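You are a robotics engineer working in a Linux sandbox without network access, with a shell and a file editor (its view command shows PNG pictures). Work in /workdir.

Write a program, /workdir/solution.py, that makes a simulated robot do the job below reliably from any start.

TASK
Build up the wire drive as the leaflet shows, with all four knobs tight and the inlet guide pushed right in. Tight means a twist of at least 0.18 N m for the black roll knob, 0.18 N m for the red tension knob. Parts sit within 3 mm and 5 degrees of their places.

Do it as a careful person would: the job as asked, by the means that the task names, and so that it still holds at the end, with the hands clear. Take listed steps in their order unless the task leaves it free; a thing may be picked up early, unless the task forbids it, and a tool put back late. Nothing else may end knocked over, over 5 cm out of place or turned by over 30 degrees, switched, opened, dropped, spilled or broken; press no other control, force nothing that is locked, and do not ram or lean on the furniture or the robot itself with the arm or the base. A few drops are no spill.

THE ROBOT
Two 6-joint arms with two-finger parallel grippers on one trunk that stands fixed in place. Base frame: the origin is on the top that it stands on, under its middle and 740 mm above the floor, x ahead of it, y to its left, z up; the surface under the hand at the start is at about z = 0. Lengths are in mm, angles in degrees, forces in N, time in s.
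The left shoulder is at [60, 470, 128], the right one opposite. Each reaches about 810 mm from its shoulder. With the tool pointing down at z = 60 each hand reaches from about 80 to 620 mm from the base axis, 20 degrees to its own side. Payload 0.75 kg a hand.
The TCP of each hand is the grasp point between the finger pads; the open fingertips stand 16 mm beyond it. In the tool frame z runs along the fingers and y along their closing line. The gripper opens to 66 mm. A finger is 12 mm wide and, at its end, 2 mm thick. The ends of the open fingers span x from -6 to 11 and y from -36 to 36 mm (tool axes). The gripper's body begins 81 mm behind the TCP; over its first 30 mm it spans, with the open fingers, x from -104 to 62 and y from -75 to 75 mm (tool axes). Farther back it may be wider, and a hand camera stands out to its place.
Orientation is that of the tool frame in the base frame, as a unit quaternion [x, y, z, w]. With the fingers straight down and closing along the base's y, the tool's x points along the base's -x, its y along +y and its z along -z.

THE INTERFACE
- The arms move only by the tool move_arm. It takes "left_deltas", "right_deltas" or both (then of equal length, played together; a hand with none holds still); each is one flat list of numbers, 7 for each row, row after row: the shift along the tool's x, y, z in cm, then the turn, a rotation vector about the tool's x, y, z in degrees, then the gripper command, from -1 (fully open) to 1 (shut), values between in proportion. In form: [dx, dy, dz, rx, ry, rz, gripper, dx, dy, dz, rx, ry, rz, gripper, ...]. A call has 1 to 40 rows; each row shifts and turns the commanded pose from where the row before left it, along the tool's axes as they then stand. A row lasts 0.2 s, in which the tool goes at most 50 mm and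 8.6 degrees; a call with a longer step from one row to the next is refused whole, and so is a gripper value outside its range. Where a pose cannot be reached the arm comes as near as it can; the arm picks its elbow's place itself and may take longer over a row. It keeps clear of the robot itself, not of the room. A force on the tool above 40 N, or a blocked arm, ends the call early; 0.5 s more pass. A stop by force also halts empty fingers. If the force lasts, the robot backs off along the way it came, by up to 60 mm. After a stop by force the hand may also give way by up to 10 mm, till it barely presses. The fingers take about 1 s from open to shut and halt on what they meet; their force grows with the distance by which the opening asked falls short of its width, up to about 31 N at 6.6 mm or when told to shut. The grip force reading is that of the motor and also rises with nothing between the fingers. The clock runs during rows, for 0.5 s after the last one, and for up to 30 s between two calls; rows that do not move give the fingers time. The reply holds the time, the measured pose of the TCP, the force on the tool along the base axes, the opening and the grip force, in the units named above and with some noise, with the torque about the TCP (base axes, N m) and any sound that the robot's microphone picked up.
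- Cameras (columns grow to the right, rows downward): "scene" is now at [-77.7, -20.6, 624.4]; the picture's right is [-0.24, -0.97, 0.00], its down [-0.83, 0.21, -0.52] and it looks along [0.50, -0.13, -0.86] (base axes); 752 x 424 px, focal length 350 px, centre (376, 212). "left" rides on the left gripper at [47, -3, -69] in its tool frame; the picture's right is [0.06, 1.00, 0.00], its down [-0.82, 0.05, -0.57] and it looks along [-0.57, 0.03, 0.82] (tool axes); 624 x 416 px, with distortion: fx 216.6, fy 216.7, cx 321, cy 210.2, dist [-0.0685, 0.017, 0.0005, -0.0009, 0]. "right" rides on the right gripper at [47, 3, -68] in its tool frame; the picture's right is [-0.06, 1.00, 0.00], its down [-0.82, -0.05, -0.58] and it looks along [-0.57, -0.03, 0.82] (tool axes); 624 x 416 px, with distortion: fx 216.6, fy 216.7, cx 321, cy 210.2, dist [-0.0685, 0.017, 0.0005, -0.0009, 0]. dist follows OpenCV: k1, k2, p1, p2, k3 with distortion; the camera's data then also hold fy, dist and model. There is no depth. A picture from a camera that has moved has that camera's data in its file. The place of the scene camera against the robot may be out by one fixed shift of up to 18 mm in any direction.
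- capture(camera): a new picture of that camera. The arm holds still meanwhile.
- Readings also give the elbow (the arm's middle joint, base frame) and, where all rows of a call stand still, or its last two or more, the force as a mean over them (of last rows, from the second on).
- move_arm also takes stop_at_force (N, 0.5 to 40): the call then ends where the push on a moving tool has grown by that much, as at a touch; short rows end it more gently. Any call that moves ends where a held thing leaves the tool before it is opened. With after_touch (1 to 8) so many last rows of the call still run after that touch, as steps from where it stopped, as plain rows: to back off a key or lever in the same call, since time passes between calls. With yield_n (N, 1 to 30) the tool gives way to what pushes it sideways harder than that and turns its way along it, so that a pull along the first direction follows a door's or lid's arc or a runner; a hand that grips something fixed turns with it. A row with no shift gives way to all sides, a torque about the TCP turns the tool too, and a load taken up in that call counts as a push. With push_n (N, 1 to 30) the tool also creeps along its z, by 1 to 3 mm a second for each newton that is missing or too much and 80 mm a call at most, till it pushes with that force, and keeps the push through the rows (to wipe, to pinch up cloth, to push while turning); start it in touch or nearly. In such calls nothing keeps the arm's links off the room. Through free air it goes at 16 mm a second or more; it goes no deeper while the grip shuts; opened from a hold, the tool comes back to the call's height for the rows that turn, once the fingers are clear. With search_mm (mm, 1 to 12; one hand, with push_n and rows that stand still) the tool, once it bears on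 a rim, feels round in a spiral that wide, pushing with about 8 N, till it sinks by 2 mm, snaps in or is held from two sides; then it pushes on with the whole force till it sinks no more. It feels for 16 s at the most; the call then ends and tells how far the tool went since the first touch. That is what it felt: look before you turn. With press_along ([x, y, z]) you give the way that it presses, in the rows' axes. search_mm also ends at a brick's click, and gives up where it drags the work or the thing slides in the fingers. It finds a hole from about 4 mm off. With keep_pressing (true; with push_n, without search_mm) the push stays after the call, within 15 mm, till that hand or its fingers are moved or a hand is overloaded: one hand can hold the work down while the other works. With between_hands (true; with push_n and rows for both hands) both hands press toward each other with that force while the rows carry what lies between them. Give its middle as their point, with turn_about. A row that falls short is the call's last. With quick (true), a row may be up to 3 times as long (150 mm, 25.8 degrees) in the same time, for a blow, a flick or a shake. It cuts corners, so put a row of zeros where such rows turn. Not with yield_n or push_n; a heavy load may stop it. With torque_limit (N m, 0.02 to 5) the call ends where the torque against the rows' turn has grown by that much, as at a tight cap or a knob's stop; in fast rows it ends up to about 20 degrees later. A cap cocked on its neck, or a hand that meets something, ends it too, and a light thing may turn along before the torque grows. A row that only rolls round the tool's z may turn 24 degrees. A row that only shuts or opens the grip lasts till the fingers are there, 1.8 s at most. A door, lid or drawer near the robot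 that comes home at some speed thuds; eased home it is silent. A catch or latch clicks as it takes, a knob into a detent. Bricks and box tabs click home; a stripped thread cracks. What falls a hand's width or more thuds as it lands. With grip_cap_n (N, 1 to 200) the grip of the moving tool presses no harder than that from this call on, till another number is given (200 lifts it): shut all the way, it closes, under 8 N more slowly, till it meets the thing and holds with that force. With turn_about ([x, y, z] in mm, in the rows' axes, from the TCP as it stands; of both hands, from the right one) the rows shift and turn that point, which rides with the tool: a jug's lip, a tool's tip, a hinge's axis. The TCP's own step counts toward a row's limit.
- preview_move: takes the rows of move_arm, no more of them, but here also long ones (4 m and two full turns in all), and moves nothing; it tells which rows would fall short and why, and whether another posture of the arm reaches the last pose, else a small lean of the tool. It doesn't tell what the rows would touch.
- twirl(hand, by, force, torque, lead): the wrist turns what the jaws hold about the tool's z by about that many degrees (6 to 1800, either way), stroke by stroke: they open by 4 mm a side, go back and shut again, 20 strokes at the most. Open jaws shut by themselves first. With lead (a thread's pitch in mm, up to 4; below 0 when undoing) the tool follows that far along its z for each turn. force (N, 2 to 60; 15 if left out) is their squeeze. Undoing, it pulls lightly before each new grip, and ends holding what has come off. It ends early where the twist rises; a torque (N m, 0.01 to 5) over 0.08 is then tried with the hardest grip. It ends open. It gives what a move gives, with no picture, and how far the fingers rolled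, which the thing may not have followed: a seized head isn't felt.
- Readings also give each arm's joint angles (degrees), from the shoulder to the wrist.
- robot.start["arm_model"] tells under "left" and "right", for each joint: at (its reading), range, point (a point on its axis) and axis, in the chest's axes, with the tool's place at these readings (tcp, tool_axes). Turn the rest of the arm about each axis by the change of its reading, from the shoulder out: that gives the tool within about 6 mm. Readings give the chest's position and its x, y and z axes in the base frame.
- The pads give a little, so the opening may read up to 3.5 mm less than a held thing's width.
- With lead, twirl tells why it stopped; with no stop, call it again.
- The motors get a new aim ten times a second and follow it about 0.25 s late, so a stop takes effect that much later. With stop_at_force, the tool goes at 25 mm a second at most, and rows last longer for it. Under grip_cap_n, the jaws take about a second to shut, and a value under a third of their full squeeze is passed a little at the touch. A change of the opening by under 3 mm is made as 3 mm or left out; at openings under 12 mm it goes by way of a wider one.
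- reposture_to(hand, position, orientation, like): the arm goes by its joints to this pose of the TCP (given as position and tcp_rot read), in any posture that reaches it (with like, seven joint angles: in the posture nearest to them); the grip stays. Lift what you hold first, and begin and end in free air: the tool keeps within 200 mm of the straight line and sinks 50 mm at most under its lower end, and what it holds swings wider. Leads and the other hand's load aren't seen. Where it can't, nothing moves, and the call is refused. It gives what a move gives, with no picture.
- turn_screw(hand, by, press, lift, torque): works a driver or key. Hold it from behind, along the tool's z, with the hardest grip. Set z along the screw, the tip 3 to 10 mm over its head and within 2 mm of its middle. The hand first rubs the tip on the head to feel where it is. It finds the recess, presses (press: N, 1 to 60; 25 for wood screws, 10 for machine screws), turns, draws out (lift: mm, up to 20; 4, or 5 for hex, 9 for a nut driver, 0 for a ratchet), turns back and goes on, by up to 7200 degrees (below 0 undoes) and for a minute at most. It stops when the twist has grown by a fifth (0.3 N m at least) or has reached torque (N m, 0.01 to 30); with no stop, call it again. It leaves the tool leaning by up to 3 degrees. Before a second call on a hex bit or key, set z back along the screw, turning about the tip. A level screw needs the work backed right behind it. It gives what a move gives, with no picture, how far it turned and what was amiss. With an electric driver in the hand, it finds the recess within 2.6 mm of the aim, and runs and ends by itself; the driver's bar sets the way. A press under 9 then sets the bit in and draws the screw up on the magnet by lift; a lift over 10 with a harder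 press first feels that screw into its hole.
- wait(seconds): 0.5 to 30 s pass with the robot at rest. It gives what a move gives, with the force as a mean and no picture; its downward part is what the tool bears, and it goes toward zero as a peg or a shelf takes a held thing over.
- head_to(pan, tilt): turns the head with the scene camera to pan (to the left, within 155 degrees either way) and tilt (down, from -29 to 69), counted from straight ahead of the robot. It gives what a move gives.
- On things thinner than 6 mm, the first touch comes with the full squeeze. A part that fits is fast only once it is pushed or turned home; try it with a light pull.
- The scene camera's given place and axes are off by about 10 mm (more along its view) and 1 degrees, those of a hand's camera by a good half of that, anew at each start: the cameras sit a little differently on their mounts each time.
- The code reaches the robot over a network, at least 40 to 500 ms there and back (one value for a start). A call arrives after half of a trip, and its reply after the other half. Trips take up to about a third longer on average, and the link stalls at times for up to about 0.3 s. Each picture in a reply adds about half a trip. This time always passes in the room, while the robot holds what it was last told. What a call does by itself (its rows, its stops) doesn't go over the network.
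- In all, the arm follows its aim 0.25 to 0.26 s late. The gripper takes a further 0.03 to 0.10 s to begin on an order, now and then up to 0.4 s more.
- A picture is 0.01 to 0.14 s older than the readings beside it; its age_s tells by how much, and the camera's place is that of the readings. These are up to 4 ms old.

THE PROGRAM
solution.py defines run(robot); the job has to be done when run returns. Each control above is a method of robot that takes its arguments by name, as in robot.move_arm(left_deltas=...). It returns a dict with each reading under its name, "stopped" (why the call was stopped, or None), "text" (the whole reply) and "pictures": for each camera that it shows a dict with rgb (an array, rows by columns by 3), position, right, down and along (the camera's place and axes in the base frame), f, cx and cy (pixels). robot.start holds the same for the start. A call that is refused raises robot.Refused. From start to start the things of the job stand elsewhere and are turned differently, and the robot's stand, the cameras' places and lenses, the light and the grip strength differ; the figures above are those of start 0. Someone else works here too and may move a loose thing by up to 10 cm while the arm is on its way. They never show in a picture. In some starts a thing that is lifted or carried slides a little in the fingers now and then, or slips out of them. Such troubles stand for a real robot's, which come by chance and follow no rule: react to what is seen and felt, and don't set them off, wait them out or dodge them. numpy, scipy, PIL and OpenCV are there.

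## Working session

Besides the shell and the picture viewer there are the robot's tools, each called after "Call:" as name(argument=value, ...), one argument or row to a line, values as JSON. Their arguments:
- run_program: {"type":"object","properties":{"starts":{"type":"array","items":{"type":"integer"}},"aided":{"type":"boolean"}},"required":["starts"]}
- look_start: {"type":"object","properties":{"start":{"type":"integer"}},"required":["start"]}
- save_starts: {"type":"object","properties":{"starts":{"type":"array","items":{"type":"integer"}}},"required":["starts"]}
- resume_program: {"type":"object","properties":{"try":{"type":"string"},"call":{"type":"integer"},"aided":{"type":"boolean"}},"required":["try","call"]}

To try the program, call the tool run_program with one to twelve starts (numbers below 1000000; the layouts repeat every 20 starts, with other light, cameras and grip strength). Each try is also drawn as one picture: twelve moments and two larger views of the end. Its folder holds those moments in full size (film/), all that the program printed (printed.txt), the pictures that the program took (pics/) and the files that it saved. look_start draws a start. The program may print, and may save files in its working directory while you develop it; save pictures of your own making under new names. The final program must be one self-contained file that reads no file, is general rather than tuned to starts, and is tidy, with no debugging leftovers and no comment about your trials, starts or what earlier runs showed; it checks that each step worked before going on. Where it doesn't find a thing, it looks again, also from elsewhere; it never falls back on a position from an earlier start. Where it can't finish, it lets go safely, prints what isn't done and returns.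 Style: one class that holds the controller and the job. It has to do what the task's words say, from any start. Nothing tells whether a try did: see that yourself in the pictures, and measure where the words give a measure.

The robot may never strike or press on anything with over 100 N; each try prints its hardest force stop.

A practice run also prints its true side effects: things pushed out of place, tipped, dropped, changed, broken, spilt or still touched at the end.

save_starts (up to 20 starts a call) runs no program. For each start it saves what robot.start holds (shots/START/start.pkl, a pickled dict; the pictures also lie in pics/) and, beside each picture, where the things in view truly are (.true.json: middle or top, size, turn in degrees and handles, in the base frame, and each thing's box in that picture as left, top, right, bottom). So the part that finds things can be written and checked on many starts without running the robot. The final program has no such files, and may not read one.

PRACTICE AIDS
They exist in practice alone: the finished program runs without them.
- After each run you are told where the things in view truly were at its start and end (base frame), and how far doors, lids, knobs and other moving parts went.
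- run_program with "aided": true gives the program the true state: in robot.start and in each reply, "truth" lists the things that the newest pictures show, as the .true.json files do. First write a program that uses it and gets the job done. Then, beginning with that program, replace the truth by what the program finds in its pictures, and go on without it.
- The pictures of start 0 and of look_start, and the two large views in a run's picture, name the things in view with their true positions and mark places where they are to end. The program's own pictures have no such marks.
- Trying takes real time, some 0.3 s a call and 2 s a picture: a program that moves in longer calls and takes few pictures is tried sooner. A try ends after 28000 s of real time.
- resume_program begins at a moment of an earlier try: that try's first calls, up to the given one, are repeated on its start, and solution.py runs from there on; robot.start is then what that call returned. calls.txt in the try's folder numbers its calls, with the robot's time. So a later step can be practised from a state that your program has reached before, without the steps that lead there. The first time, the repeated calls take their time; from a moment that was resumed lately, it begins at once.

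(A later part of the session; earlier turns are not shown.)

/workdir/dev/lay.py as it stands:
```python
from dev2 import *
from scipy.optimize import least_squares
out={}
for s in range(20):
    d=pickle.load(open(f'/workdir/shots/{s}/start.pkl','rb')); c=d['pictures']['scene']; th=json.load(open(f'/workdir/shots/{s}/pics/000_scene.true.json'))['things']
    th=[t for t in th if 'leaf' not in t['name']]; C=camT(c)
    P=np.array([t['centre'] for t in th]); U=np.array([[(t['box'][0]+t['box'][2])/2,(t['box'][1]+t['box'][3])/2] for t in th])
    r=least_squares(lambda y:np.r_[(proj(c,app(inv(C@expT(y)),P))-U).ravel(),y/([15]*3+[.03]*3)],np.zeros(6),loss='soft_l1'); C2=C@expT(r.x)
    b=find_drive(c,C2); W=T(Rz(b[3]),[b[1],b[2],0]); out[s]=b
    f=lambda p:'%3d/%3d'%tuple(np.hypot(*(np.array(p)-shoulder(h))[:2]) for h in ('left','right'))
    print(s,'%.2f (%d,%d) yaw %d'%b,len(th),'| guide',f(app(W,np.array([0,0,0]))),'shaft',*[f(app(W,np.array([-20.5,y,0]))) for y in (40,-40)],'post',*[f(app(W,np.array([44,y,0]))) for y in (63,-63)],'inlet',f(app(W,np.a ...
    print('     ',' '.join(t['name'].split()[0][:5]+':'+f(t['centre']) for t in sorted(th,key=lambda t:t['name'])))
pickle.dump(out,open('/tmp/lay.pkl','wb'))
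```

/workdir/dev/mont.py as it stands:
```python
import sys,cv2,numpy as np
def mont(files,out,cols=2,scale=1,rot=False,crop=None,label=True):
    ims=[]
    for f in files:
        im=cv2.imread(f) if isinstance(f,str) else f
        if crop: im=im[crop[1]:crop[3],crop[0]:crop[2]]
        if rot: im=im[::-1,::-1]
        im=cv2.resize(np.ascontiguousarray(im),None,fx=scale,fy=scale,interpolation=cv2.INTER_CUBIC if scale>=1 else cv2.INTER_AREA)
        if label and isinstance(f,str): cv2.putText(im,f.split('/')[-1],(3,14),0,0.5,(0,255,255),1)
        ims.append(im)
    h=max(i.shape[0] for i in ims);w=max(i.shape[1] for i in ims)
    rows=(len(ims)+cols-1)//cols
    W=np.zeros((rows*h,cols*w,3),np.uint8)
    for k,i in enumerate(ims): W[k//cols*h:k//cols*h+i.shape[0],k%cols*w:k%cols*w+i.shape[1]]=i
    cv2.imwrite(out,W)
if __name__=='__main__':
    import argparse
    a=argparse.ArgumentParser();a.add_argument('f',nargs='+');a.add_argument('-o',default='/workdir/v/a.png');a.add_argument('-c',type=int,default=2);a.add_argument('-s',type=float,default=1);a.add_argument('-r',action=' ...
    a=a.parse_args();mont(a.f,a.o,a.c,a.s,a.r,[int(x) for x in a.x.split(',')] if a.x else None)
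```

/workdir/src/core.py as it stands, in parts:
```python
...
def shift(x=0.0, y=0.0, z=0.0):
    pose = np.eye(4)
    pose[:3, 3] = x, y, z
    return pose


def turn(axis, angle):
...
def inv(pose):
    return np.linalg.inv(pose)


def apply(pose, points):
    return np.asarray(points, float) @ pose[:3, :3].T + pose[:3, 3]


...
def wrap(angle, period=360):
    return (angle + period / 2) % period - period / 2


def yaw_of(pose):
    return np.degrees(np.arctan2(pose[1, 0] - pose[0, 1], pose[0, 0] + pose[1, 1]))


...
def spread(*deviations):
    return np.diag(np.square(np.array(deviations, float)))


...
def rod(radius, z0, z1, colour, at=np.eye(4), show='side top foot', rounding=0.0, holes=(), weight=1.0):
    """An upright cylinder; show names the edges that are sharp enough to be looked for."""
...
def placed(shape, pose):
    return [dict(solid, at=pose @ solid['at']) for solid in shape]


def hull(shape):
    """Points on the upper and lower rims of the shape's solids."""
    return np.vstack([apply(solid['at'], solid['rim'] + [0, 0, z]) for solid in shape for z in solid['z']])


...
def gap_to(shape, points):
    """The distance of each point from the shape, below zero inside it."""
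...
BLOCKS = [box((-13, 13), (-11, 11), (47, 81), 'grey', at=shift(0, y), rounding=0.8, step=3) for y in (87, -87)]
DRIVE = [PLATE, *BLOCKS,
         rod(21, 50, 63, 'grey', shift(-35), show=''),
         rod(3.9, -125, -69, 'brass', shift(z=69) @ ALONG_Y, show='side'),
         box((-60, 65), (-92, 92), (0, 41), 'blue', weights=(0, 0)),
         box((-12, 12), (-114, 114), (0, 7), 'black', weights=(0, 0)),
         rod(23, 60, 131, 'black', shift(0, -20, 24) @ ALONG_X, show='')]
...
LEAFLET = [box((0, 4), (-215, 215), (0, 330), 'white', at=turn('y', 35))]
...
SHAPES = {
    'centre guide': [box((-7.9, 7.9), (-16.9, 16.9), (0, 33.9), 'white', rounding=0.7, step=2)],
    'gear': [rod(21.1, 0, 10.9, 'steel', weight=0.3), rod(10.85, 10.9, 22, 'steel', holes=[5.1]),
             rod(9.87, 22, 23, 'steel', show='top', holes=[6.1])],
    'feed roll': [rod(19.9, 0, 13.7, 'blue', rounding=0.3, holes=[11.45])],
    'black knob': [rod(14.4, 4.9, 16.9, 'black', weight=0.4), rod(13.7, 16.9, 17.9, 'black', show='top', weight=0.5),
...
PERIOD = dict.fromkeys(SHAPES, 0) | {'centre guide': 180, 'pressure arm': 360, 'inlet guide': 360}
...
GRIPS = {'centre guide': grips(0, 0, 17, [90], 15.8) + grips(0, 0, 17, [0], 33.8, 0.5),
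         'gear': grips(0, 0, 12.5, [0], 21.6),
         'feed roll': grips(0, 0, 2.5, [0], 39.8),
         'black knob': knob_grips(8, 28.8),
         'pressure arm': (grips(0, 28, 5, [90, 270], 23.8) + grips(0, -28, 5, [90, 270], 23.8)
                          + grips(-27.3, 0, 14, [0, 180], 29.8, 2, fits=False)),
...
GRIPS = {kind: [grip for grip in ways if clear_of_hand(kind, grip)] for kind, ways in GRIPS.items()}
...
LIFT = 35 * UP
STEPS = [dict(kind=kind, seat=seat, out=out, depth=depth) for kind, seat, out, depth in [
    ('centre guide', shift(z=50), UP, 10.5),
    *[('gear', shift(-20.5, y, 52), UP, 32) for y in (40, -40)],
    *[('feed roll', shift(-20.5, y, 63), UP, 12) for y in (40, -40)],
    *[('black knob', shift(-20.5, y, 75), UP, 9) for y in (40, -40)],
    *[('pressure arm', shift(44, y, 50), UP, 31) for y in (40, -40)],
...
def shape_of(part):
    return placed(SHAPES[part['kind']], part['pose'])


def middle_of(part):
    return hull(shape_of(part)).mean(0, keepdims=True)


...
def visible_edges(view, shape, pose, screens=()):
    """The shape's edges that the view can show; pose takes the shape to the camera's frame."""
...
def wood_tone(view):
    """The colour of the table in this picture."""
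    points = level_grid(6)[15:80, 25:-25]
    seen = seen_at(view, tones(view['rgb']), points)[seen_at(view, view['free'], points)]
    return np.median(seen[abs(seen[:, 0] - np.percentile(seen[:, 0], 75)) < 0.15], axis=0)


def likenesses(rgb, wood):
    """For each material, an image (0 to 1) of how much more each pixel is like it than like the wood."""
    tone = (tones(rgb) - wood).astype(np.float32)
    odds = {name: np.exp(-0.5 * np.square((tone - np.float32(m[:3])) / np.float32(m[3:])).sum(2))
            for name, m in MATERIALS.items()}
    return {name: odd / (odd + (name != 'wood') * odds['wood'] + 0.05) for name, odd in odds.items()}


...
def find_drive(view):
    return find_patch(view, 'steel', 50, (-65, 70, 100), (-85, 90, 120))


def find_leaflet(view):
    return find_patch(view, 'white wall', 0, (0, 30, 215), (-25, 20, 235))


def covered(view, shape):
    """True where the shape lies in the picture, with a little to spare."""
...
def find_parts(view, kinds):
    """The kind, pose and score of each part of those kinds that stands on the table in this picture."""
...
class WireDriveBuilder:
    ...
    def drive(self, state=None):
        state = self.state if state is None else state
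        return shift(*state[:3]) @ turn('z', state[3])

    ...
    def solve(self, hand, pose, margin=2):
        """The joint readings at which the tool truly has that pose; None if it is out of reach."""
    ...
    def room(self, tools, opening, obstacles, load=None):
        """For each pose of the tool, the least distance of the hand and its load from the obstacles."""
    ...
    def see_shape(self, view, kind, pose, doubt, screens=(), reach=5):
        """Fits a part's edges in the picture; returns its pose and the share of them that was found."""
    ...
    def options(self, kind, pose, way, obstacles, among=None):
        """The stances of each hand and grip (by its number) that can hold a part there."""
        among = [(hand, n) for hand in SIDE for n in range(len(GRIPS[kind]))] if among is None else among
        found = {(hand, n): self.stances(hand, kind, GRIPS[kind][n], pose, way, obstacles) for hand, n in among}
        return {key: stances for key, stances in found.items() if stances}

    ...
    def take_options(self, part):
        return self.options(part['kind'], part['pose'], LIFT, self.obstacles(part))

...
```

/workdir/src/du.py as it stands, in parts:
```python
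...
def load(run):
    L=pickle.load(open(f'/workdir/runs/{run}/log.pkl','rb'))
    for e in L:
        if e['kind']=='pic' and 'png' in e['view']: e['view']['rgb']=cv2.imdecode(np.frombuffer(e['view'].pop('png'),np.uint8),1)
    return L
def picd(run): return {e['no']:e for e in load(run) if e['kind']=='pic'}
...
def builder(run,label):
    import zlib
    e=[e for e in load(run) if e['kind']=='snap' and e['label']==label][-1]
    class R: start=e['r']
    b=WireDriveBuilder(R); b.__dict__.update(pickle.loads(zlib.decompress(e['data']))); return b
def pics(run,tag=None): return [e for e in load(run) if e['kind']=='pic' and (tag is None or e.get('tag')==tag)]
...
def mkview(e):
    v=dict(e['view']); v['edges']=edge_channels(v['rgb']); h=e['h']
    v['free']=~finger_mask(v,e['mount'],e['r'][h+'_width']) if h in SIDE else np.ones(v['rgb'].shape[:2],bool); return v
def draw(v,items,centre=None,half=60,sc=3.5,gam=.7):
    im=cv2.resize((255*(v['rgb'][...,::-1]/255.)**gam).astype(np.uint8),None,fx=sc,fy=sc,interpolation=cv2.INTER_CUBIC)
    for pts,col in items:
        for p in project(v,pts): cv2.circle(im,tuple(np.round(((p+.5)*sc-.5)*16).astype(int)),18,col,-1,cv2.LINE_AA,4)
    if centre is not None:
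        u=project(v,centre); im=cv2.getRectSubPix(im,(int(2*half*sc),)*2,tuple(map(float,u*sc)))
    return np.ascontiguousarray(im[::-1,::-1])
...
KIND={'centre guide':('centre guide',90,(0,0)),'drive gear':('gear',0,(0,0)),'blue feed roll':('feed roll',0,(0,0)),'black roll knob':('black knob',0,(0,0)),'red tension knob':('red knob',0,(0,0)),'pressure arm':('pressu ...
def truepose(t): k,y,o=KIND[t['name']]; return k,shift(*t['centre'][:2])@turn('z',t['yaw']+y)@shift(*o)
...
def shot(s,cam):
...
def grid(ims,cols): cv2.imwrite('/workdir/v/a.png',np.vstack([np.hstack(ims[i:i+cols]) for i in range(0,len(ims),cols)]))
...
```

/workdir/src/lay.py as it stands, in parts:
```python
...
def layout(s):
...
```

View /workdir/v/b.png

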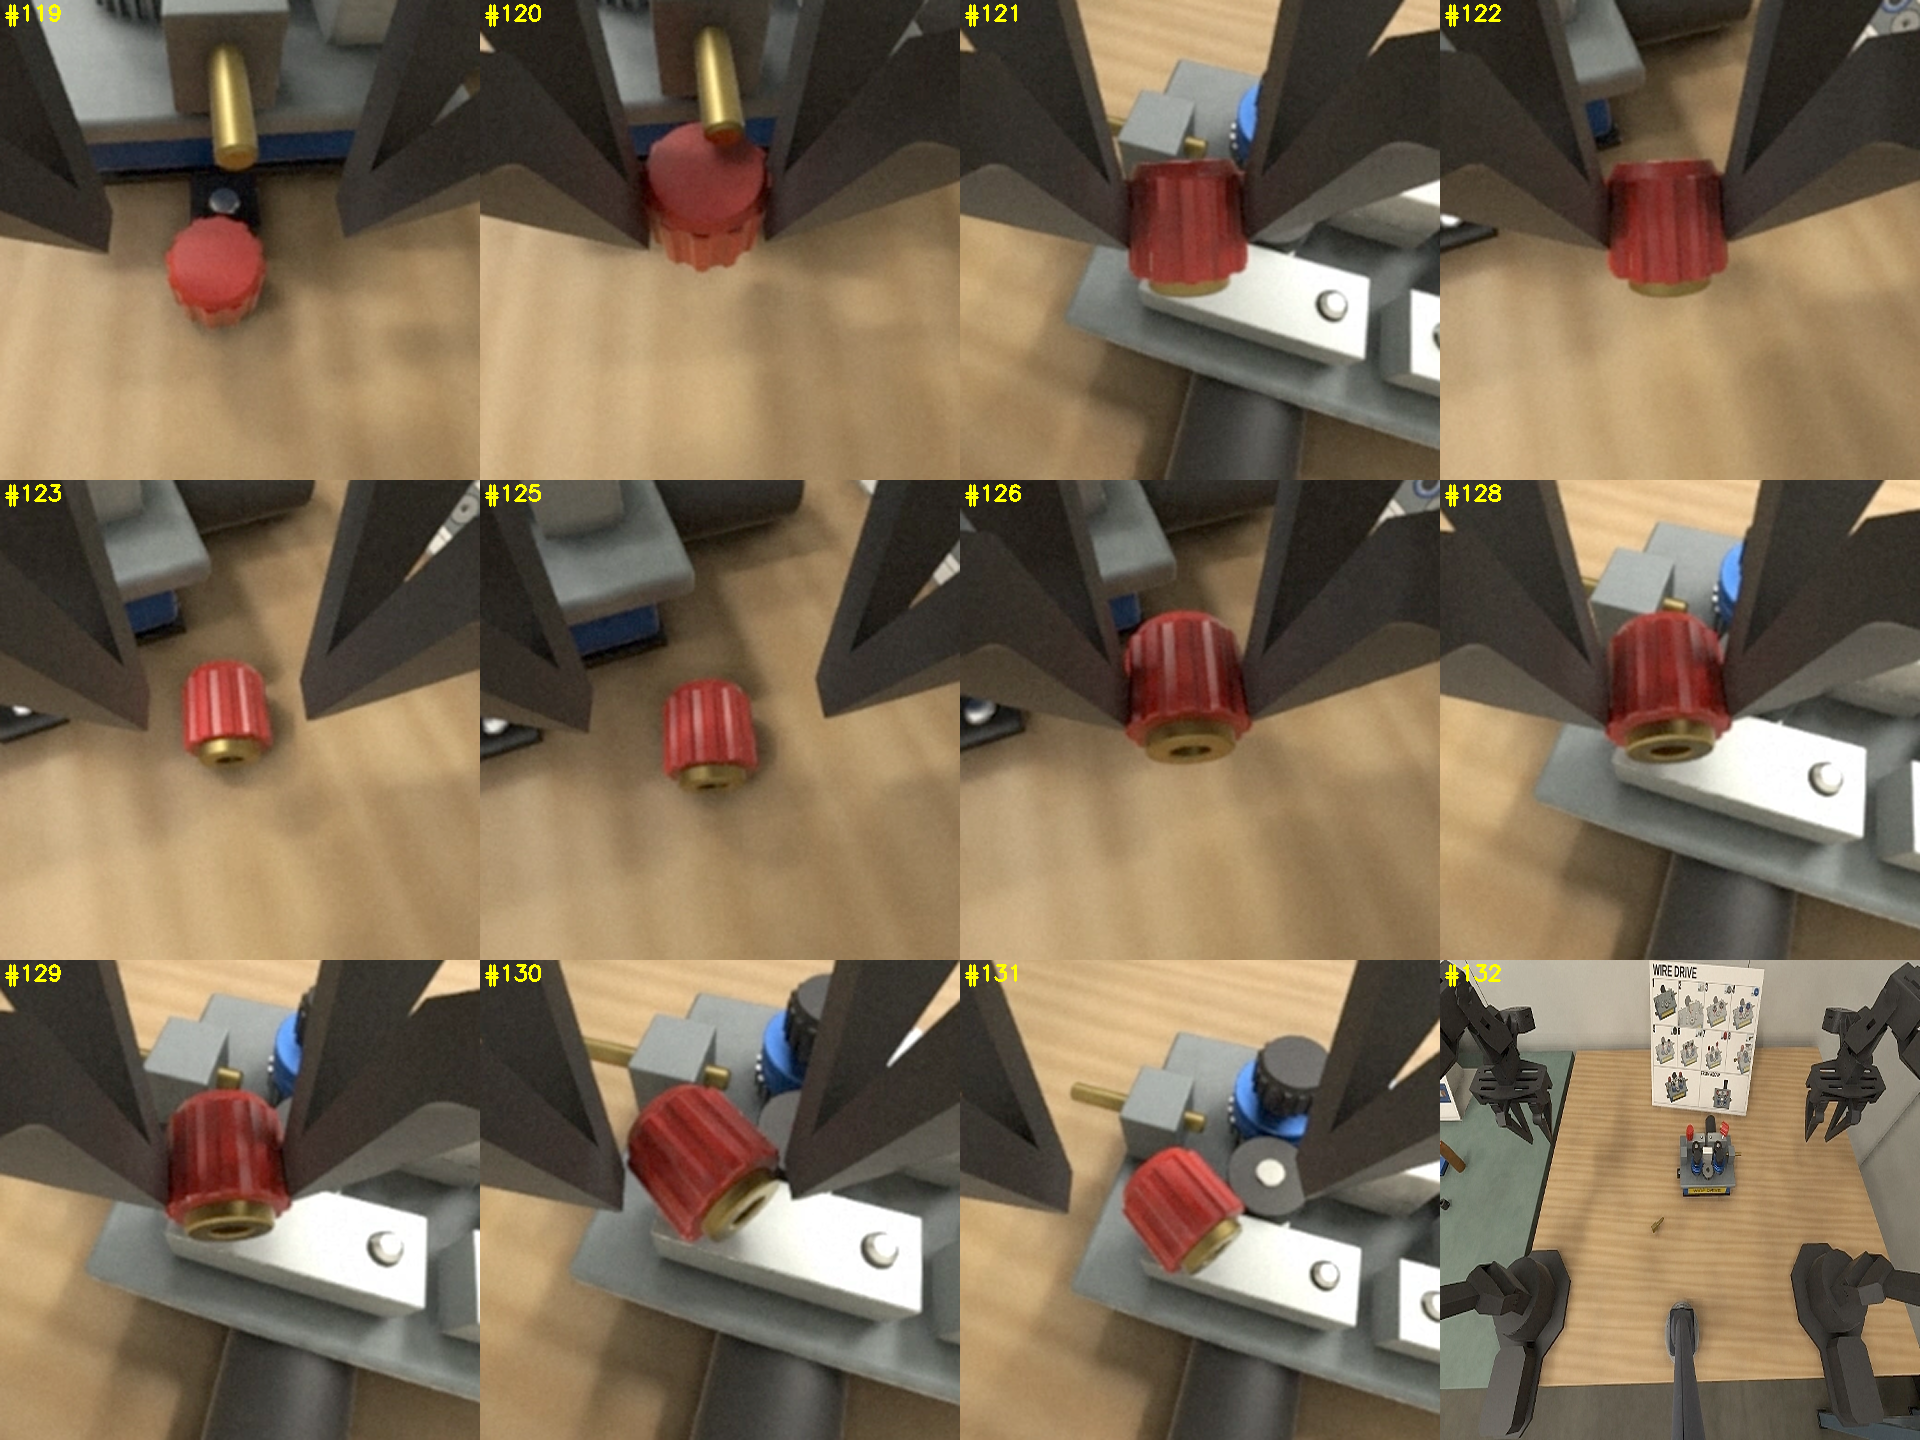

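View /workdir/v/a.png

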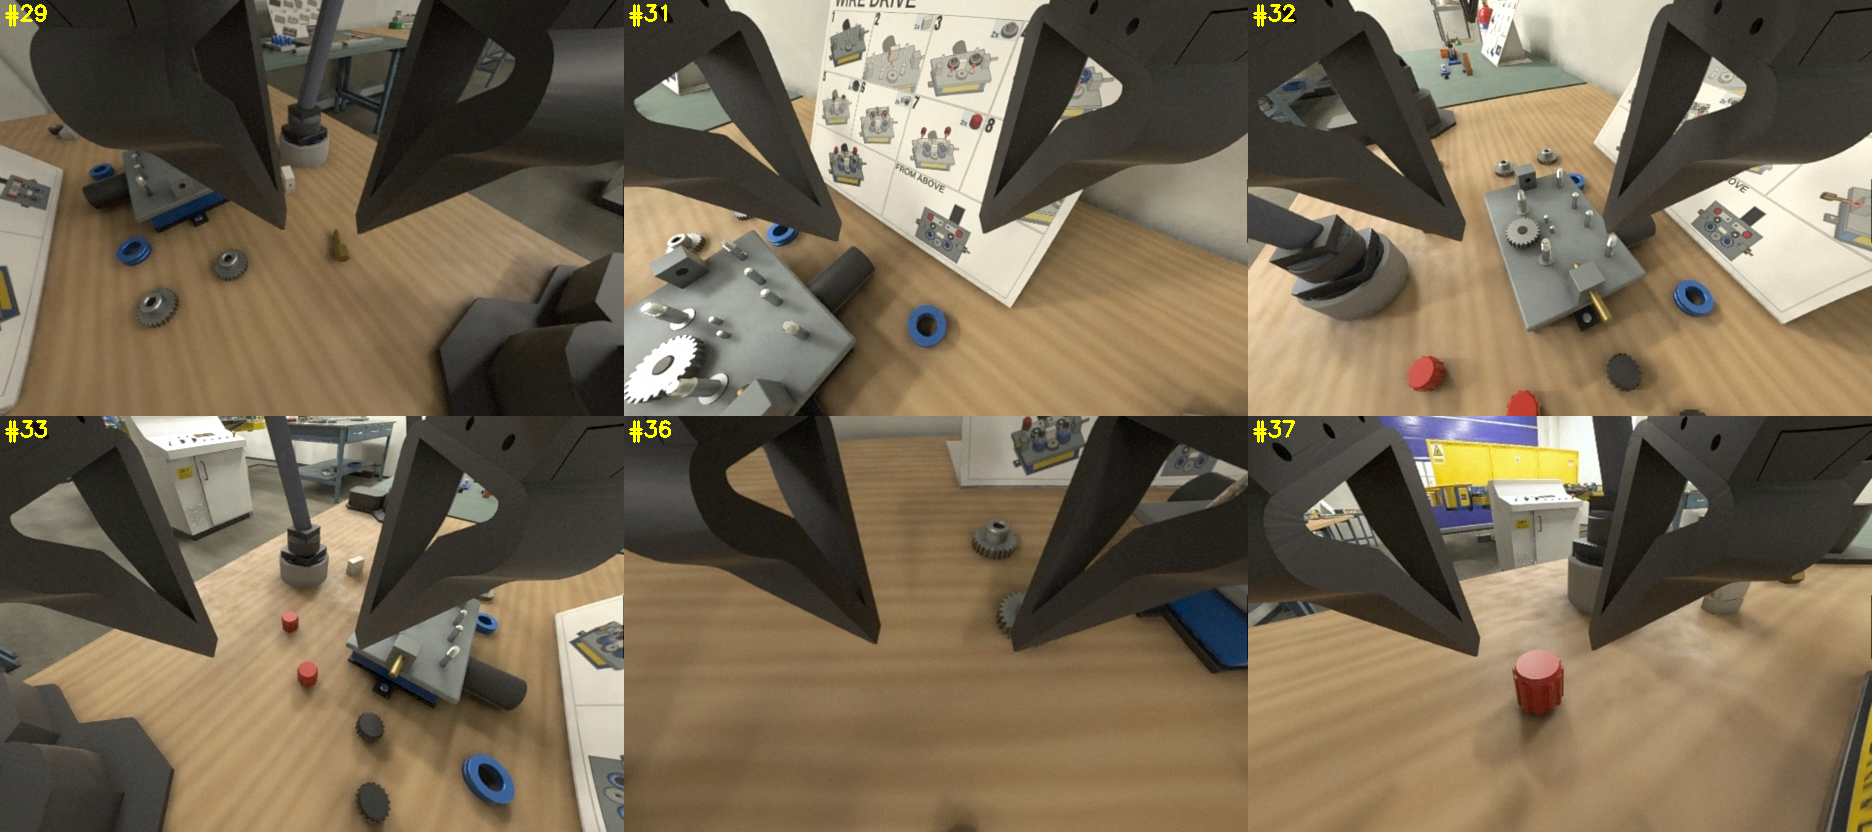

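```bash
cd /workdir/src; cat > t.py <<'EOF'
from du import *
import re
class R: start={}
b=WireDriveBuilder(R)
# blind zones
kind=sys.argv[1]; slack=[0] if len(sys.argv)<3 else [0,15,-15]
for x in range(20,200,20):
    row=''
    for y in range(0,380,20):
        if np.hypot(x,y)<90: row+='  '; continue
        ok=[any(b.options(kind,shift(x,y)@turn('z',a+d)@shift(*-hull(SHAPES[kind]).mean(0)[:2]),LIFT,[rod(45,0,700,'grey')]) for d in slack) for a in range(0,PERIOD[kind] or 1,20)]
        row+=' .' if all(ok) else ' %d'%min(9,int(10*np.mean(ok)))
    print('%4d'%x,row)
EOF
(for k in "centre guide" "pressure arm" ; do echo $k; python t.py "$k"; echo slack; python t.py "$k" 1; done) > /tmp/l1 2>&1 &
(for k in gear "red knob" "inlet guide"; do echo $k; python t.py "$k"; done) > /tmp/l2 2>&1; wait; cat /tmp/l1 /tmp/l2
python - <<'EOF'
from lay import *
P=[]
for s in range(20):
    for p in layout(s).loose:
        m=middle_of(p)[0]
        if m[0]<110: P.append((p['kind'][:8],int(m[0]),int(m[1])))
print(sorted(P,key=lambda p:abs(p[2])))
EOF
```

```text
centre guide
  20            4 6 6 7 7 6 7 5 4 4 4 3 2 1
  40            8 8 . . . 8 8 7 6 5 5 4 3 2
  60          . . . . . . . . . 8 7 6 6 5 4
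  80        . . . . . . . . . . . 8 8 7 7 6
 100  . . . . . . . . . . . . . . . . . . .
 120  . . . . . . . . . . . . . . . . . . .
 140  . . . . . . . . . . . . . . . . . . .
 160  . . . . . . . . . . . . . . . . . . .
 180  . . . . . . . . . . . . . . . . . . .
slack
  20            8 . . . . . . 8 8 7 6 5 5 3
  40            . . . . . . . . . . 8 7 6 6
  60          . . . . . . . . . . . . . 8 8
  80        . . . . . . . . . . . . . . . .
 100  . . . . . . . . . . . . . . . . . . .
 120  . . . . . . . . . . . . . . . . . . .
 140  . . . . . . . . . . . . . . . . . . .
 160  . . . . . . . . . . . . . . . . . . .
 180  . . . . . . . . . . . . . . . . . . .
pressure arm
  20            6 7 7 8 8 7 7 5 5 5 4 3 3 1
  40            . . . 9 9 . 8 8 7 6 6 5 4 2
  60          . . . . . . . . 9 8 7 7 7 7 6
  80        . . . . . . . . . . . . 9 8 8 7
 100  . . . . . . . . . . . . . . . . . . .
 120  . . . . . . . . . . . . . . . . . . .
 140  . . . . . . . . . . . . . . . . . . .
 160  . . . . . . . . . . . . . . . . . . .
 180  . . . . . . . . . . . . . . . . . . .
slack
  20            . . . . . . . 9 9 7 7 7 6 5
  40            . . . . . . . . . . 9 8 7 6
  60          . . . . . . . . . . . . . 8 8
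  80        . . . . . . . . . . . . . . . .
 100  . . . . . . . . . . . . . . . . . . .
 120  . . . . . . . . . . . . . . . . . . .
 140  . . . . . . . . . . . . . . . . . . .
 160  . . . . . . . . . . . . . . . . . . .
 180  . . . . . . . . . . . . . . . . . . .
gear
  20            . . . . . . . . . . . . . .
  40            . . . . . . . . . . . . . .
  60          . . . . . . . . . . . . . . .
  80        . . . . . . . . . . . . . . . .
 100  . . . . . . . . . . . . . . . . . . .
 120  . . . . . . . . . . . . . . . . . . .
 140  . . . . . . . . . . . . . . . . . . .
 160  . . . . . . . . . . . . . . . . . . .
 180  . . . . . . . . . . . . . . . . . . .
red knob
  20            . . . . . . . . . . . . . .
  40            . . . . . . . . . . . . . .
  60          . . . . . . . . . . . . . . .
  80        . . . . . . . . . . . . . . . .
 100  . . . . . . . . . . . . . . . . . . .
 120  . . . . . . . . . . . . . . . . . . .
 140  . . . . . . . . . . . . . . . . . . .
 160  . . . . . . . . . . . . . . . . . . .
 180  . . . . . . . . . . . . . . . . . . .
inlet guide
  20            3 6 6 7 7 7 6 5 5 4 3 3 1 0
  40            8 8 9 9 8 8 8 7 6 6 5 4 2 2
  60          . . . . . . . . 8 7 7 6 6 6 3
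  80        . . . . . . . . . . . 8 8 7 7 7
 100  . . . . . . . . . . . . . . . . 9 . 8
 120  . . . . . . . . . . . . . . . . . . .
 140  . . . . . . . . . . . . . . . . . . .
 160  . . . . . . . . . . . . . . . . . . .
 180  . . . . . . . . . . . . . . . . . . .
[('feed rol', 99, 20), ('inlet gu', 99, 30), ('centre g', 100, 48), ('centre g', 85, 67), ('centre g', 80, 69), ('gear', 92, -77), ('centre g', 100, 93), ('feed rol', 70, 110), ('gear', 21, 114), ('red knob', 75, -139), ('gear', 88, 164), ('pressure', 99, -177), ('pressure', 64, -186), ('inlet gu', 103, 204), ('inlet gu', 98, 214), ('pressure', 49, -232), ('pressure', 99, -291)]
```

```bash
cd /workdir/src; cat > t.py <<'EOF'
from du import *
L=load('016_start6')
n=0
for e in L:
    if e['kind']=='pic' and e['no']==24: break
    if e['kind']=='pic' and e['no']>=19: print('pic',e['no'])
    if e['kind']=='preview_move' and e['n']>60: print(e['n'],list(e['args'])[0],e['text'][:420])
b=builder('016_start6',0)
g=[p for p in b.loose if p['kind']=='centre guide'][0]; print(yaw_of(g['pose']))
b.loose=[p for p in b.loose if not (p['kind']=='gear' and p['pose'][0,3]<50)]
for (h,n),st in b.take_options(g).items(): print(h,n,GRIPS['centre guide'][n]['width'],[(round(c,1),b.solve(h,t,0),t[:3,2]) for c,t in st])
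EOF
python t.py
```

```text
pic 19
62 left_deltas every row is in reach
63 left_deltas every row is in reach
65 left_deltas every row is in reach
pic 20
pic 21
76 left_deltas every row is in reach
pic 22
pic 23
85 left_deltas every row is in reach
160.0
```

```bash
cd /workdir/src; cat > t.py <<'EOF'
from du import *
b=builder('016_start6',0)
g=[p for p in b.loose if p['kind']=='centre guide'][0]
b.loose=[p for p in b.loose if not (p['kind']=='gear' and p['pose'][0,3]<50)]
for P in (g['pose'],shift(85,68)@turn('z',160)):
  for d in (0,15,-15,25,-25):
    for (h,n),st in b.options('centre guide',P@turn('z',d),LIFT,[]).items():
      for c,t in st:
        gr=GRIPS['centre guide'][n]; r=lambda o: round(b.room([t],gr['width']+9,o)[0],1)
        print(d,h,n,gr['width'],round(c,1),b.solve(h,t,0).round(),t[:3,2],'drive',r(placed(DRIVE,b.drive())),[(p['kind'],r(shape_of(p))) for p in b.loose if p is not g and r(shape_of(p))<3])
  print()
EOF
python t.py
```

```text
0 left 11 33.8 1.6 [  75.   31.   90.   25.   80. -140.] [-0.51  0.19 -0.84] drive -6.7 []
0 left 12 33.8 0.7 [  73.   35.   87.   29.   86. -143.] [-0.62  0.22 -0.75] drive -2.8 []
0 left 14 33.8 1.5 [76. 29. 92. 21. 76. 41.] [-0.44  0.16 -0.88] drive -3.6 []
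0 left 15 33.8 0.0 [72. 35. 86. 28. 86. 37.] [-0.6   0.22 -0.77] drive -22.5 []
0 right 11 33.8 1.3 [  76.   40.   74.   36.   67. -102.] [-0.51  0.19 -0.84] drive -6.7 []
0 right 12 33.8 0.0 [  73.   41.   75.   45.   68. -109.] [-0.62  0.22 -0.75] drive -2.8 []
0 right 15 33.8 0.0 [73. 41. 75. 44. 68. 71.] [-0.6   0.22 -0.77] drive -22.5 []
15 left 11 33.8 0.4 [  73.   27.   98.   30.   72. -132.] [-0.54  0.05 -0.84] drive -5.7 []
15 left 12 33.8 0.5 [  70.   30.   96.   35.   77. -137.] [-0.65  0.06 -0.75] drive -3.8 []
15 left 14 33.8 0.7 [74. 26. 99. 26. 69. 50.] [-0.47  0.04 -0.88] drive -2.3 []
15 left 15 33.8 0.0 [70. 31. 96. 34. 76. 43.] [-0.64  0.06 -0.77] drive -22.5 []
15 right 11 33.8 1.4 [  76.   46.   62.   33.   79. -110.] [-0.54  0.05 -0.84] drive -5.7 []
15 right 12 33.8 0.1 [  73.   48.   61.   40.   82. -114.] [-0.65  0.06 -0.75] drive -3.8 []
15 right 15 33.8 0.0 [73. 49. 61. 39. 82. 66.] [-0.64  0.06 -0.77] drive -22.5 []
-15 left 3 15.8 1.3 [ 76.  10. 125.  48.  32. -95.] [-0.31 -0.45 -0.84] drive 32.6 []
-15 left 4 15.8 0.0 [  72.   10.  129.   68.   33. -117.] [-0.38 -0.54 -0.75] drive 29.3 []
-15 left 7 15.8 0.0 [ 72.  11. 130.  67.  33.  64.] [-0.37 -0.53 -0.77] drive 17.9 []
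-15 left 12 33.8 2.2 [  76.   40.   78.   23.   95. -150.] [-0.54  0.38 -0.75] drive -2.8 []
-15 left 15 33.8 1.2 [75. 40. 78. 22. 94. 29.] [-0.53  0.37 -0.77] drive -22.5 []
-15 right 12 33.8 0.4 [  74.   35.   87.   49.   54. -102.] [-0.54  0.38 -0.75] drive -2.8 []
-15 right 15 33.8 0.2 [73. 35. 87. 48. 54. 78.] [-0.53  0.37 -0.77] drive -22.5 []
25 left 11 33.8 0.2 [  72.   24.  103.   33.   66. -127.] [-0.54 -0.05 -0.84] drive 3.3 []
25 left 12 33.8 0.4 [  69.   27.  102.   40.   70. -133.] [-0.65 -0.06 -0.75] drive 4.2 []
25 left 14 33.8 0.3 [ 74.  23. 103.  29.  63.  57.] [-0.47 -0.04 -0.88] drive -3.9 []
25 left 15 33.8 0.0 [ 69.  27. 102.  39.  70.  47.] [-0.64 -0.06 -0.77] drive -9.6 []
25 right 12 33.8 0.9 [  74.   54.   49.   38.   92. -118.] [-0.65 -0.06 -0.75] drive 4.2 []
25 right 15 33.8 0.8 [74. 55. 49. 37. 92. 62.] [-0.64 -0.06 -0.77] drive -9.6 []
-25 left 3 15.8 0.4 [  74.   12.  122.   46.   39. -103.] [-0.39 -0.39 -0.84] drive 24.8 []
-25 left 4 15.8 0.0 [  70.   13.  125.   61.   41. -120.] [-0.46 -0.46 -0.75] drive 23.6 []
-25 left 6 15.8 1.1 [ 75.  12. 120.  37.  39.  85.] [-0.33 -0.33 -0.88] drive 24.9 []
-25 left 7 15.8 0.0 [ 70.  14. 125.  60.  41.  61.] [-0.45 -0.45 -0.77] drive 17.9 []
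-25 right 12 33.8 1.0 [ 75.  31.  94.  52.  45. -98.] [-0.46  0.46 -0.75] drive -2.2 []
-25 right 15 33.8 0.9 [75. 31. 94. 51. 45. 83.] [-0.45  0.45 -0.77] drive -22.5 []

0 left 4 15.8 1.3 [  76.    7.  135.   80.   21. -114.] [-0.22 -0.62 -0.75] drive 29.3 []
0 left 7 15.8 1.2 [ 75.   7. 135.  79.  21.  66.] [-0.22 -0.6  -0.77] drive 17.9 []
0 left 11 33.8 1.1 [  74.   31.   90.   24.   80. -141.] [-0.51  0.19 -0.84] drive -7.0 []
0 left 12 33.8 0.7 [  72.   35.   86.   29.   87. -144.] [-0.62  0.22 -0.75] drive -2.8 []
0 left 14 33.8 1.0 [75. 29. 92. 21. 77. 40.] [-0.44  0.16 -0.88] drive -8.3 []
0 left 15 33.8 0.0 [71. 36. 86. 28. 86. 36.] [-0.6   0.22 -0.77] drive -22.5 []
0 right 11 33.8 0.9 [  75.   40.   73.   36.   68. -102.] [-0.51  0.19 -0.84] drive -7.0 []
0 right 12 33.8 0.0 [  72.   42.   74.   44.   69. -109.] [-0.62  0.22 -0.75] drive -2.8 []
0 right 14 33.8 1.5 [76. 40. 72. 30. 67. 82.] [-0.44  0.16 -0.88] drive -8.3 []
0 right 15 33.8 0.0 [72. 42. 74. 43. 69. 71.] [-0.6   0.22 -0.77] drive -22.5 []
15 left 10 33.8 1.5 [  76.   24.  100.   22.   67. -127.] [-0.41  0.04 -0.91] drive 7.0 []
15 left 11 33.8 0.4 [  72.   27.   97.   29.   72. -133.] [-0.54  0.05 -0.84] drive -7.0 []
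15 left 12 33.8 0.5 [  69.   30.   95.   35.   78. -137.] [-0.65  0.06 -0.75] drive -4.2 []
15 left 14 33.8 0.1 [73. 26. 98. 26. 69. 50.] [-0.47  0.04 -0.88] drive -6.6 []
15 left 15 33.8 0.0 [69. 31. 95. 34. 77. 43.] [-0.64  0.06 -0.77] drive -22.5 []
15 right 11 33.8 1.0 [  75.   47.   60.   33.   80. -111.] [-0.54  0.05 -0.84] drive -7.0 []
15 right 12 33.8 0.0 [  72.   49.   59.   40.   83. -114.] [-0.65  0.06 -0.75] drive -4.2 []
15 right 15 33.8 0.0 [72. 50. 59. 39. 83. 66.] [-0.64  0.06 -0.77] drive -22.5 []
-15 left 3 15.8 0.6 [ 74.  10. 125.  48.  33. -97.] [-0.31 -0.45 -0.84] drive 29.5 []
-15 left 4 15.8 0.0 [  71.   11.  129.   67.   34. -117.] [-0.38 -0.54 -0.75] drive 29.3 []
-15 left 6 15.8 1.3 [ 76.  10. 123.  38.  34.  94.] [-0.27 -0.38 -0.88] drive 31.4 []
-15 left 7 15.8 0.0 [ 70.  11. 129.  66.  34.  63.] [-0.37 -0.53 -0.77] drive 17.9 []
-15 left 12 33.8 1.8 [  75.   40.   78.   23.   95. -151.] [-0.54  0.38 -0.75] drive -4.2 []
-15 left 15 33.8 0.7 [74. 40. 78. 22. 94. 29.] [-0.53  0.37 -0.77] drive -22.5 []
-15 right 11 33.8 1.3 [ 76.  35.  83.  38.  55. -92.] [-0.45  0.31 -0.84] drive -6.6 []
-15 right 12 33.8 0.0 [  73.   35.   86.   49.   55. -102.] [-0.54  0.38 -0.75] drive -4.2 []
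-15 right 15 33.8 0.0 [73. 35. 86. 48. 55. 78.] [-0.53  0.37 -0.77] drive -22.5 []
25 left 10 33.8 1.1 [  75.   21.  103.   25.   62. -120.] [-0.41 -0.04 -0.91] drive 10.7 []
25 left 11 33.8 0.2 [  71.   24.  103.   33.   66. -127.] [-0.54 -0.05 -0.84] drive 4.8 []
25 left 12 33.8 0.4 [  68.   27.  101.   39.   71. -133.] [-0.65 -0.06 -0.75] drive 3.6 []
25 left 14 33.8 0.0 [ 73.  23. 103.  28.  64.  56.] [-0.47 -0.04 -0.88] drive -6.0 []
25 left 15 33.8 0.0 [ 68.  27. 101.  38.  71.  47.] [-0.64 -0.06 -0.77] drive -9.6 []
25 right 11 33.8 1.6 [  75.   52.   51.   31.   89. -116.] [-0.54 -0.05 -0.84] drive 4.8 []
25 right 12 33.8 0.7 [  73.   56.   47.   38.   94. -117.] [-0.65 -0.06 -0.75] drive 3.6 []
25 right 15 33.8 0.7 [73. 56. 47. 37. 93. 62.] [-0.64 -0.06 -0.77] drive -9.6 []
-25 left 3 15.8 0.0 [  72.   13.  121.   46.   40. -104.] [-0.39 -0.39 -0.84] drive 21.7 []
-25 left 4 15.8 0.0 [  69.   14.  124.   60.   42. -120.] [-0.46 -0.46 -0.75] drive 20.7 []
-25 left 6 15.8 0.5 [ 74.  12. 120.  37.  40.  84.] [-0.33 -0.33 -0.88] drive 22.2 []
-25 left 7 15.8 0.0 [ 68.  14. 125.  59.  42.  60.] [-0.45 -0.45 -0.77] drive 17.9 [('gear', 0.2)]
-25 right 12 33.8 0.5 [ 74.  32.  93.  52.  46. -98.] [-0.46  0.46 -0.75] drive -2.8 []
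-25 right 15 33.8 0.4 [74. 32. 93. 51. 46. 83.] [-0.45  0.45 -0.77] drive -22.5 []
```

```bash
cd /workdir/src; cat > t.py <<'EOF'
from du import *
class R: start={}
b=WireDriveBuilder(R)
rows=[]
def do(v,truth,D,Lf,tag):
    built=placed(DRIVE,D); v['clear']=v['free']&~covered(v,built+Lf)
    for k,P,sc in find_parts(v,SHAPES):
        part=dict(kind=k,pose=P); m=middle_of(part)
        if m[0,0]>570 or gap_to(built,m)[0]<5: continue
        Q,sh=b.see_shape(v,k,P,spread(2,2,.3,.3,.3,6 if PERIOD[k] else .01),built)
        near=[t for t in truth if np.linalg.norm(middle_of(dict(kind=t[0],pose=t[1]))-m)<25]
        lab='F' if not near else 'T' if near[0][0]==k and (abs(wrap(yaw_of(near[0][1])-yaw_of(P),PERIOD[k]))<25 if PERIOD[k] else True) else 'W'
        rows.append((tag,k,lab,round(sc,2),round(sh,2)))
if sys.argv[1]=='a':
  for s in range(0,40):
    v,th=shot(s,'scene'); v['like']=likenesses(v['rgb'],wood_tone(v)); D=find_drive(v)[0]; Lf=placed(LEAFLET,find_leaflet(v)[0])
    T=[truepose(t) for t in json.load(open(f'/workdir/shots/{s}/pics/000_scene.true.json'))['things'] if t['name'] in KIND]
    do(v,T,D,Lf,'scene')
else:
  for run,s,lim in [('016_start6',6,36),('016_start10',10,20),('016_start14',14,23),('016_start2',2,20),('015_start13',13,20),('015_start0',0,18),('015_start1',1,18),('015_start3',3,18)]:
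    from lay import layout
    T=[(p['kind'],p['pose']) for p in layout(s).loose]+([('gear',shift(323,157))] if s==6 else [])
    B=builder(run,0)
    for e in pics(run):
        if e['no']<lim and e['h']!='scene' and (e['no']>19 or 'cam' in e):
            v=mkview(e); v['pose']=e.get('cam',v['pose']); v['like']=likenesses(v['rgb'],e['wood'])
            if e['held'][e['h']] is None: do(v,T,B.drive(),B.leaflet,'hand')
for k in SHAPES:
    print(k)
    for lab in 'TWF':
        r=np.array([x[3:] for x in rows if x[1]==k and x[2]==lab])
        if len(r): print('  ',lab,len(r),'score',np.percentile(r[:,0],[0,10,50,100]),'share',np.percentile(r[:,1],[0,5,20,50,100]), [tuple(x) for x in r[np.argsort(-r[:,1] if lab!='T' else r[:,1])][:5].tolist()])
EOF
python t.py a > /tmp/l1 2>&1 & python t.py b > /tmp/l2 2>&1; wait; cat /tmp/l1; echo; cat /tmp/l2
```

```text
centre guide
   T 40 score [0.8  0.82 0.86 0.88] share [0.79 0.81 0.88 0.94 1.  ] [(0.86, 0.79), (0.88, 0.79), (0.86, 0.81), (0.82, 0.82), (0.83, 0.83)]
   W 4 score [0.45 0.45 0.46 0.46] share [0.4  0.41 0.43 0.46 0.67] [(0.46, 0.67), (0.45, 0.48), (0.46, 0.45), (0.45, 0.4)]
   F 19 score [0.45 0.45 0.48 0.58] share [0.41 0.43 0.47 0.52 0.64] [(0.52, 0.64), (0.5, 0.61), (0.51, 0.6), (0.48, 0.59), (0.47, 0.59)]
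gear
   T 78 score [0.54 0.72 0.77 0.83] share [0.58 0.65 0.73 0.78 0.9 ] [(0.78, 0.58), (0.78, 0.59), (0.8, 0.61), (0.74, 0.62), (0.79, 0.65)]
   W 61 score [0.45 0.46 0.55 0.77] share [0.21 0.26 0.29 0.37 0.59] [(0.58, 0.59), (0.56, 0.54), (0.54, 0.52), (0.59, 0.5), (0.54, 0.49)]
   F 43 score [0.46 0.48 0.53 0.58] share [0.31 0.32 0.35 0.41 0.63] [(0.48, 0.63), (0.51, 0.59), (0.53, 0.54), (0.47, 0.53), (0.48, 0.52)]
feed roll
   T 80 score [0.45 0.58 0.67 0.78] share [0.67 0.75 0.79 0.84 0.99] [(0.45, 0.67), (0.57, 0.69), (0.49, 0.71), (0.66, 0.71), (0.62, 0.75)]
black knob
   T 79 score [0.51 0.55 0.63 0.74] share [0.73 0.75 0.78 0.79 0.91] [(0.56, 0.73), (0.71, 0.74), (0.72, 0.75), (0.69, 0.75), (0.69, 0.75)]
   W 4 score [0.45 0.46 0.47 0.48] share [0.57 0.59 0.64 0.7  0.76] [(0.45, 0.76), (0.48, 0.72), (0.47, 0.68), (0.47, 0.57)]
   F 14 score [0.45 0.46 0.49 0.55] share [0.21 0.22 0.24 0.29 0.47] [(0.49, 0.47), (0.46, 0.44), (0.49, 0.4), (0.54, 0.33), (0.55, 0.3)]
pressure arm
   T 77 score [0.49 0.73 0.81 0.86] share [0.55 0.85 0.91 0.94 0.99] [(0.49, 0.55), (0.54, 0.81), (0.68, 0.84), (0.71, 0.85), (0.84, 0.85)]
red knob
   T 80 score [0.52 0.62 0.69 0.76] share [0.79 0.81 0.83 0.85 0.94] [(0.64, 0.79), (0.67, 0.79), (0.7, 0.8), (0.69, 0.81), (0.69, 0.81)]
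inlet guide
   T 40 score [0.65 0.7  0.75 0.84] share [0.67 0.74 0.78 0.85 0.97] [(0.72, 0.67), (0.72, 0.73), (0.7, 0.74), (0.76, 0.74), (0.71, 0.76)]

centre guide
   T 27 score [0.45 0.49 0.58 0.85] share [0.16 0.4  0.72 0.88 0.99] [(0.45, 0.16), (0.52, 0.39), (0.64, 0.42), (0.56, 0.62), (0.56, 0.66)]
   W 28 score [0.45 0.46 0.5  0.57] share [0.13 0.25 0.34 0.44 0.61] [(0.49, 0.61), (0.57, 0.61), (0.5, 0.54), (0.5, 0.54), (0.54, 0.53)]
   F 79 score [0.45 0.46 0.48 0.6 ] share [0.   0.   0.04 0.13 0.87] [(0.46, 0.87), (0.53, 0.7), (0.6, 0.56), (0.54, 0.52), (0.52, 0.45)]
gear
   T 109 score [0.46 0.51 0.68 0.84] share [0.22 0.34 0.59 0.72 0.88] [(0.46, 0.22), (0.53, 0.26), (0.47, 0.31), (0.48, 0.32), (0.62, 0.33)]
   W 67 score [0.45 0.47 0.51 0.71] share [0.07 0.12 0.17 0.26 0.56] [(0.48, 0.56), (0.51, 0.47), (0.48, 0.47), (0.45, 0.46), (0.51, 0.46)]
   F 60 score [0.45 0.46 0.49 0.63] share [0.02 0.05 0.14 0.24 0.48] [(0.57, 0.48), (0.47, 0.48), (0.48, 0.44), (0.58, 0.42), (0.5, 0.39)]
feed roll
   T 121 score [0.46 0.51 0.67 0.84] share [0.58 0.73 0.81 0.88 1.  ] [(0.55, 0.58), (0.69, 0.66), (0.57, 0.67), (0.54, 0.68), (0.67, 0.71)]
black knob
   T 101 score [0.46 0.48 0.67 0.82] share [0.47 0.62 0.71 0.77 0.86] [(0.79, 0.47), (0.77, 0.54), (0.81, 0.57), (0.47, 0.58), (0.79, 0.6)]
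   W 20 score [0.45 0.46 0.48 0.55] share [0.19 0.2  0.41 0.45 0.72] [(0.46, 0.72), (0.45, 0.64), (0.47, 0.55), (0.48, 0.53), (0.45, 0.51)]
   F 16 score [0.45 0.46 0.48 0.53] share [0.07 0.08 0.09 0.17 0.57] [(0.51, 0.57), (0.53, 0.44), (0.48, 0.39), (0.47, 0.38), (0.49, 0.32)]
pressure arm
   T 77 score [0.46 0.51 0.68 0.84] share [0.24 0.49 0.86 0.92 0.98] [(0.48, 0.24), (0.52, 0.32), (0.47, 0.39), (0.52, 0.43), (0.46, 0.51)]
   W 2 score [0.46 0.46 0.47 0.48] share [0.24 0.25 0.26 0.29 0.35] [(0.48, 0.35), (0.46, 0.24)]
   F 7 score [0.45 0.45 0.47 0.78] share [0.08 0.1  0.18 0.35 0.95] [(0.67, 0.95), (0.78, 0.88), (0.5, 0.59), (0.45, 0.35), (0.45, 0.27)]
red knob
   T 100 score [0.45 0.5  0.65 0.81] share [0.65 0.7  0.78 0.85 0.94] [(0.57, 0.65), (0.55, 0.65), (0.64, 0.67), (0.45, 0.68), (0.81, 0.68)]
inlet guide
   T 38 score [0.47 0.49 0.59 0.78] share [0.44 0.67 0.74 0.84 1.  ] [(0.48, 0.44), (0.58, 0.64), (0.75, 0.67), (0.48, 0.69), (0.6, 0.73)]
   W 3 score [0.46 0.46 0.47 0.48] share [0.39 0.41 0.48 0.61 0.63] [(0.46, 0.63), (0.47, 0.61), (0.48, 0.39)]
```

```bash
cd /workdir/src; cat > t.py <<'EOF'
from du import *
class R: start={}
b=WireDriveBuilder(R); ims=[]
for run,nos,k in (('016_start14',[77,78,79,80,81,84],6),('016_start10',[80,81],6)):
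  P=picd(run)
  for n in nos:
    e=P[n]; v=mkview(e); v['pose']=e['cam']; st=STEPS[k]; fitted=sum([placed(SHAPES[s['kind']],s['seat']) for s in STEPS[:k]],[])
    pose,sh=b.see_shape(v,st['kind'],e['drive']@st['seat'],spread(.3,.3,2.3,.3,.3,.3),placed(fitted+BLOCKS,e['drive']),4)
    M=inv(v['pose'])@pose; rows=visible_edges(v,SHAPES[st['kind']],M,placed(placed(fitted+BLOCKS,e['drive']),inv(pose)))
    im=draw(v,[(apply(M,rows[:,:3]),(0,255,0))],apply(M,[0,0,10]),half=60,sc=3.5); cv2.putText(im,'%d %.2f'%(n,sh),(4,20),0,.7,(0,255,255),2); ims.append(im)
grid(ims,4)
EOF
python t.py
```

```text
(no output)
```

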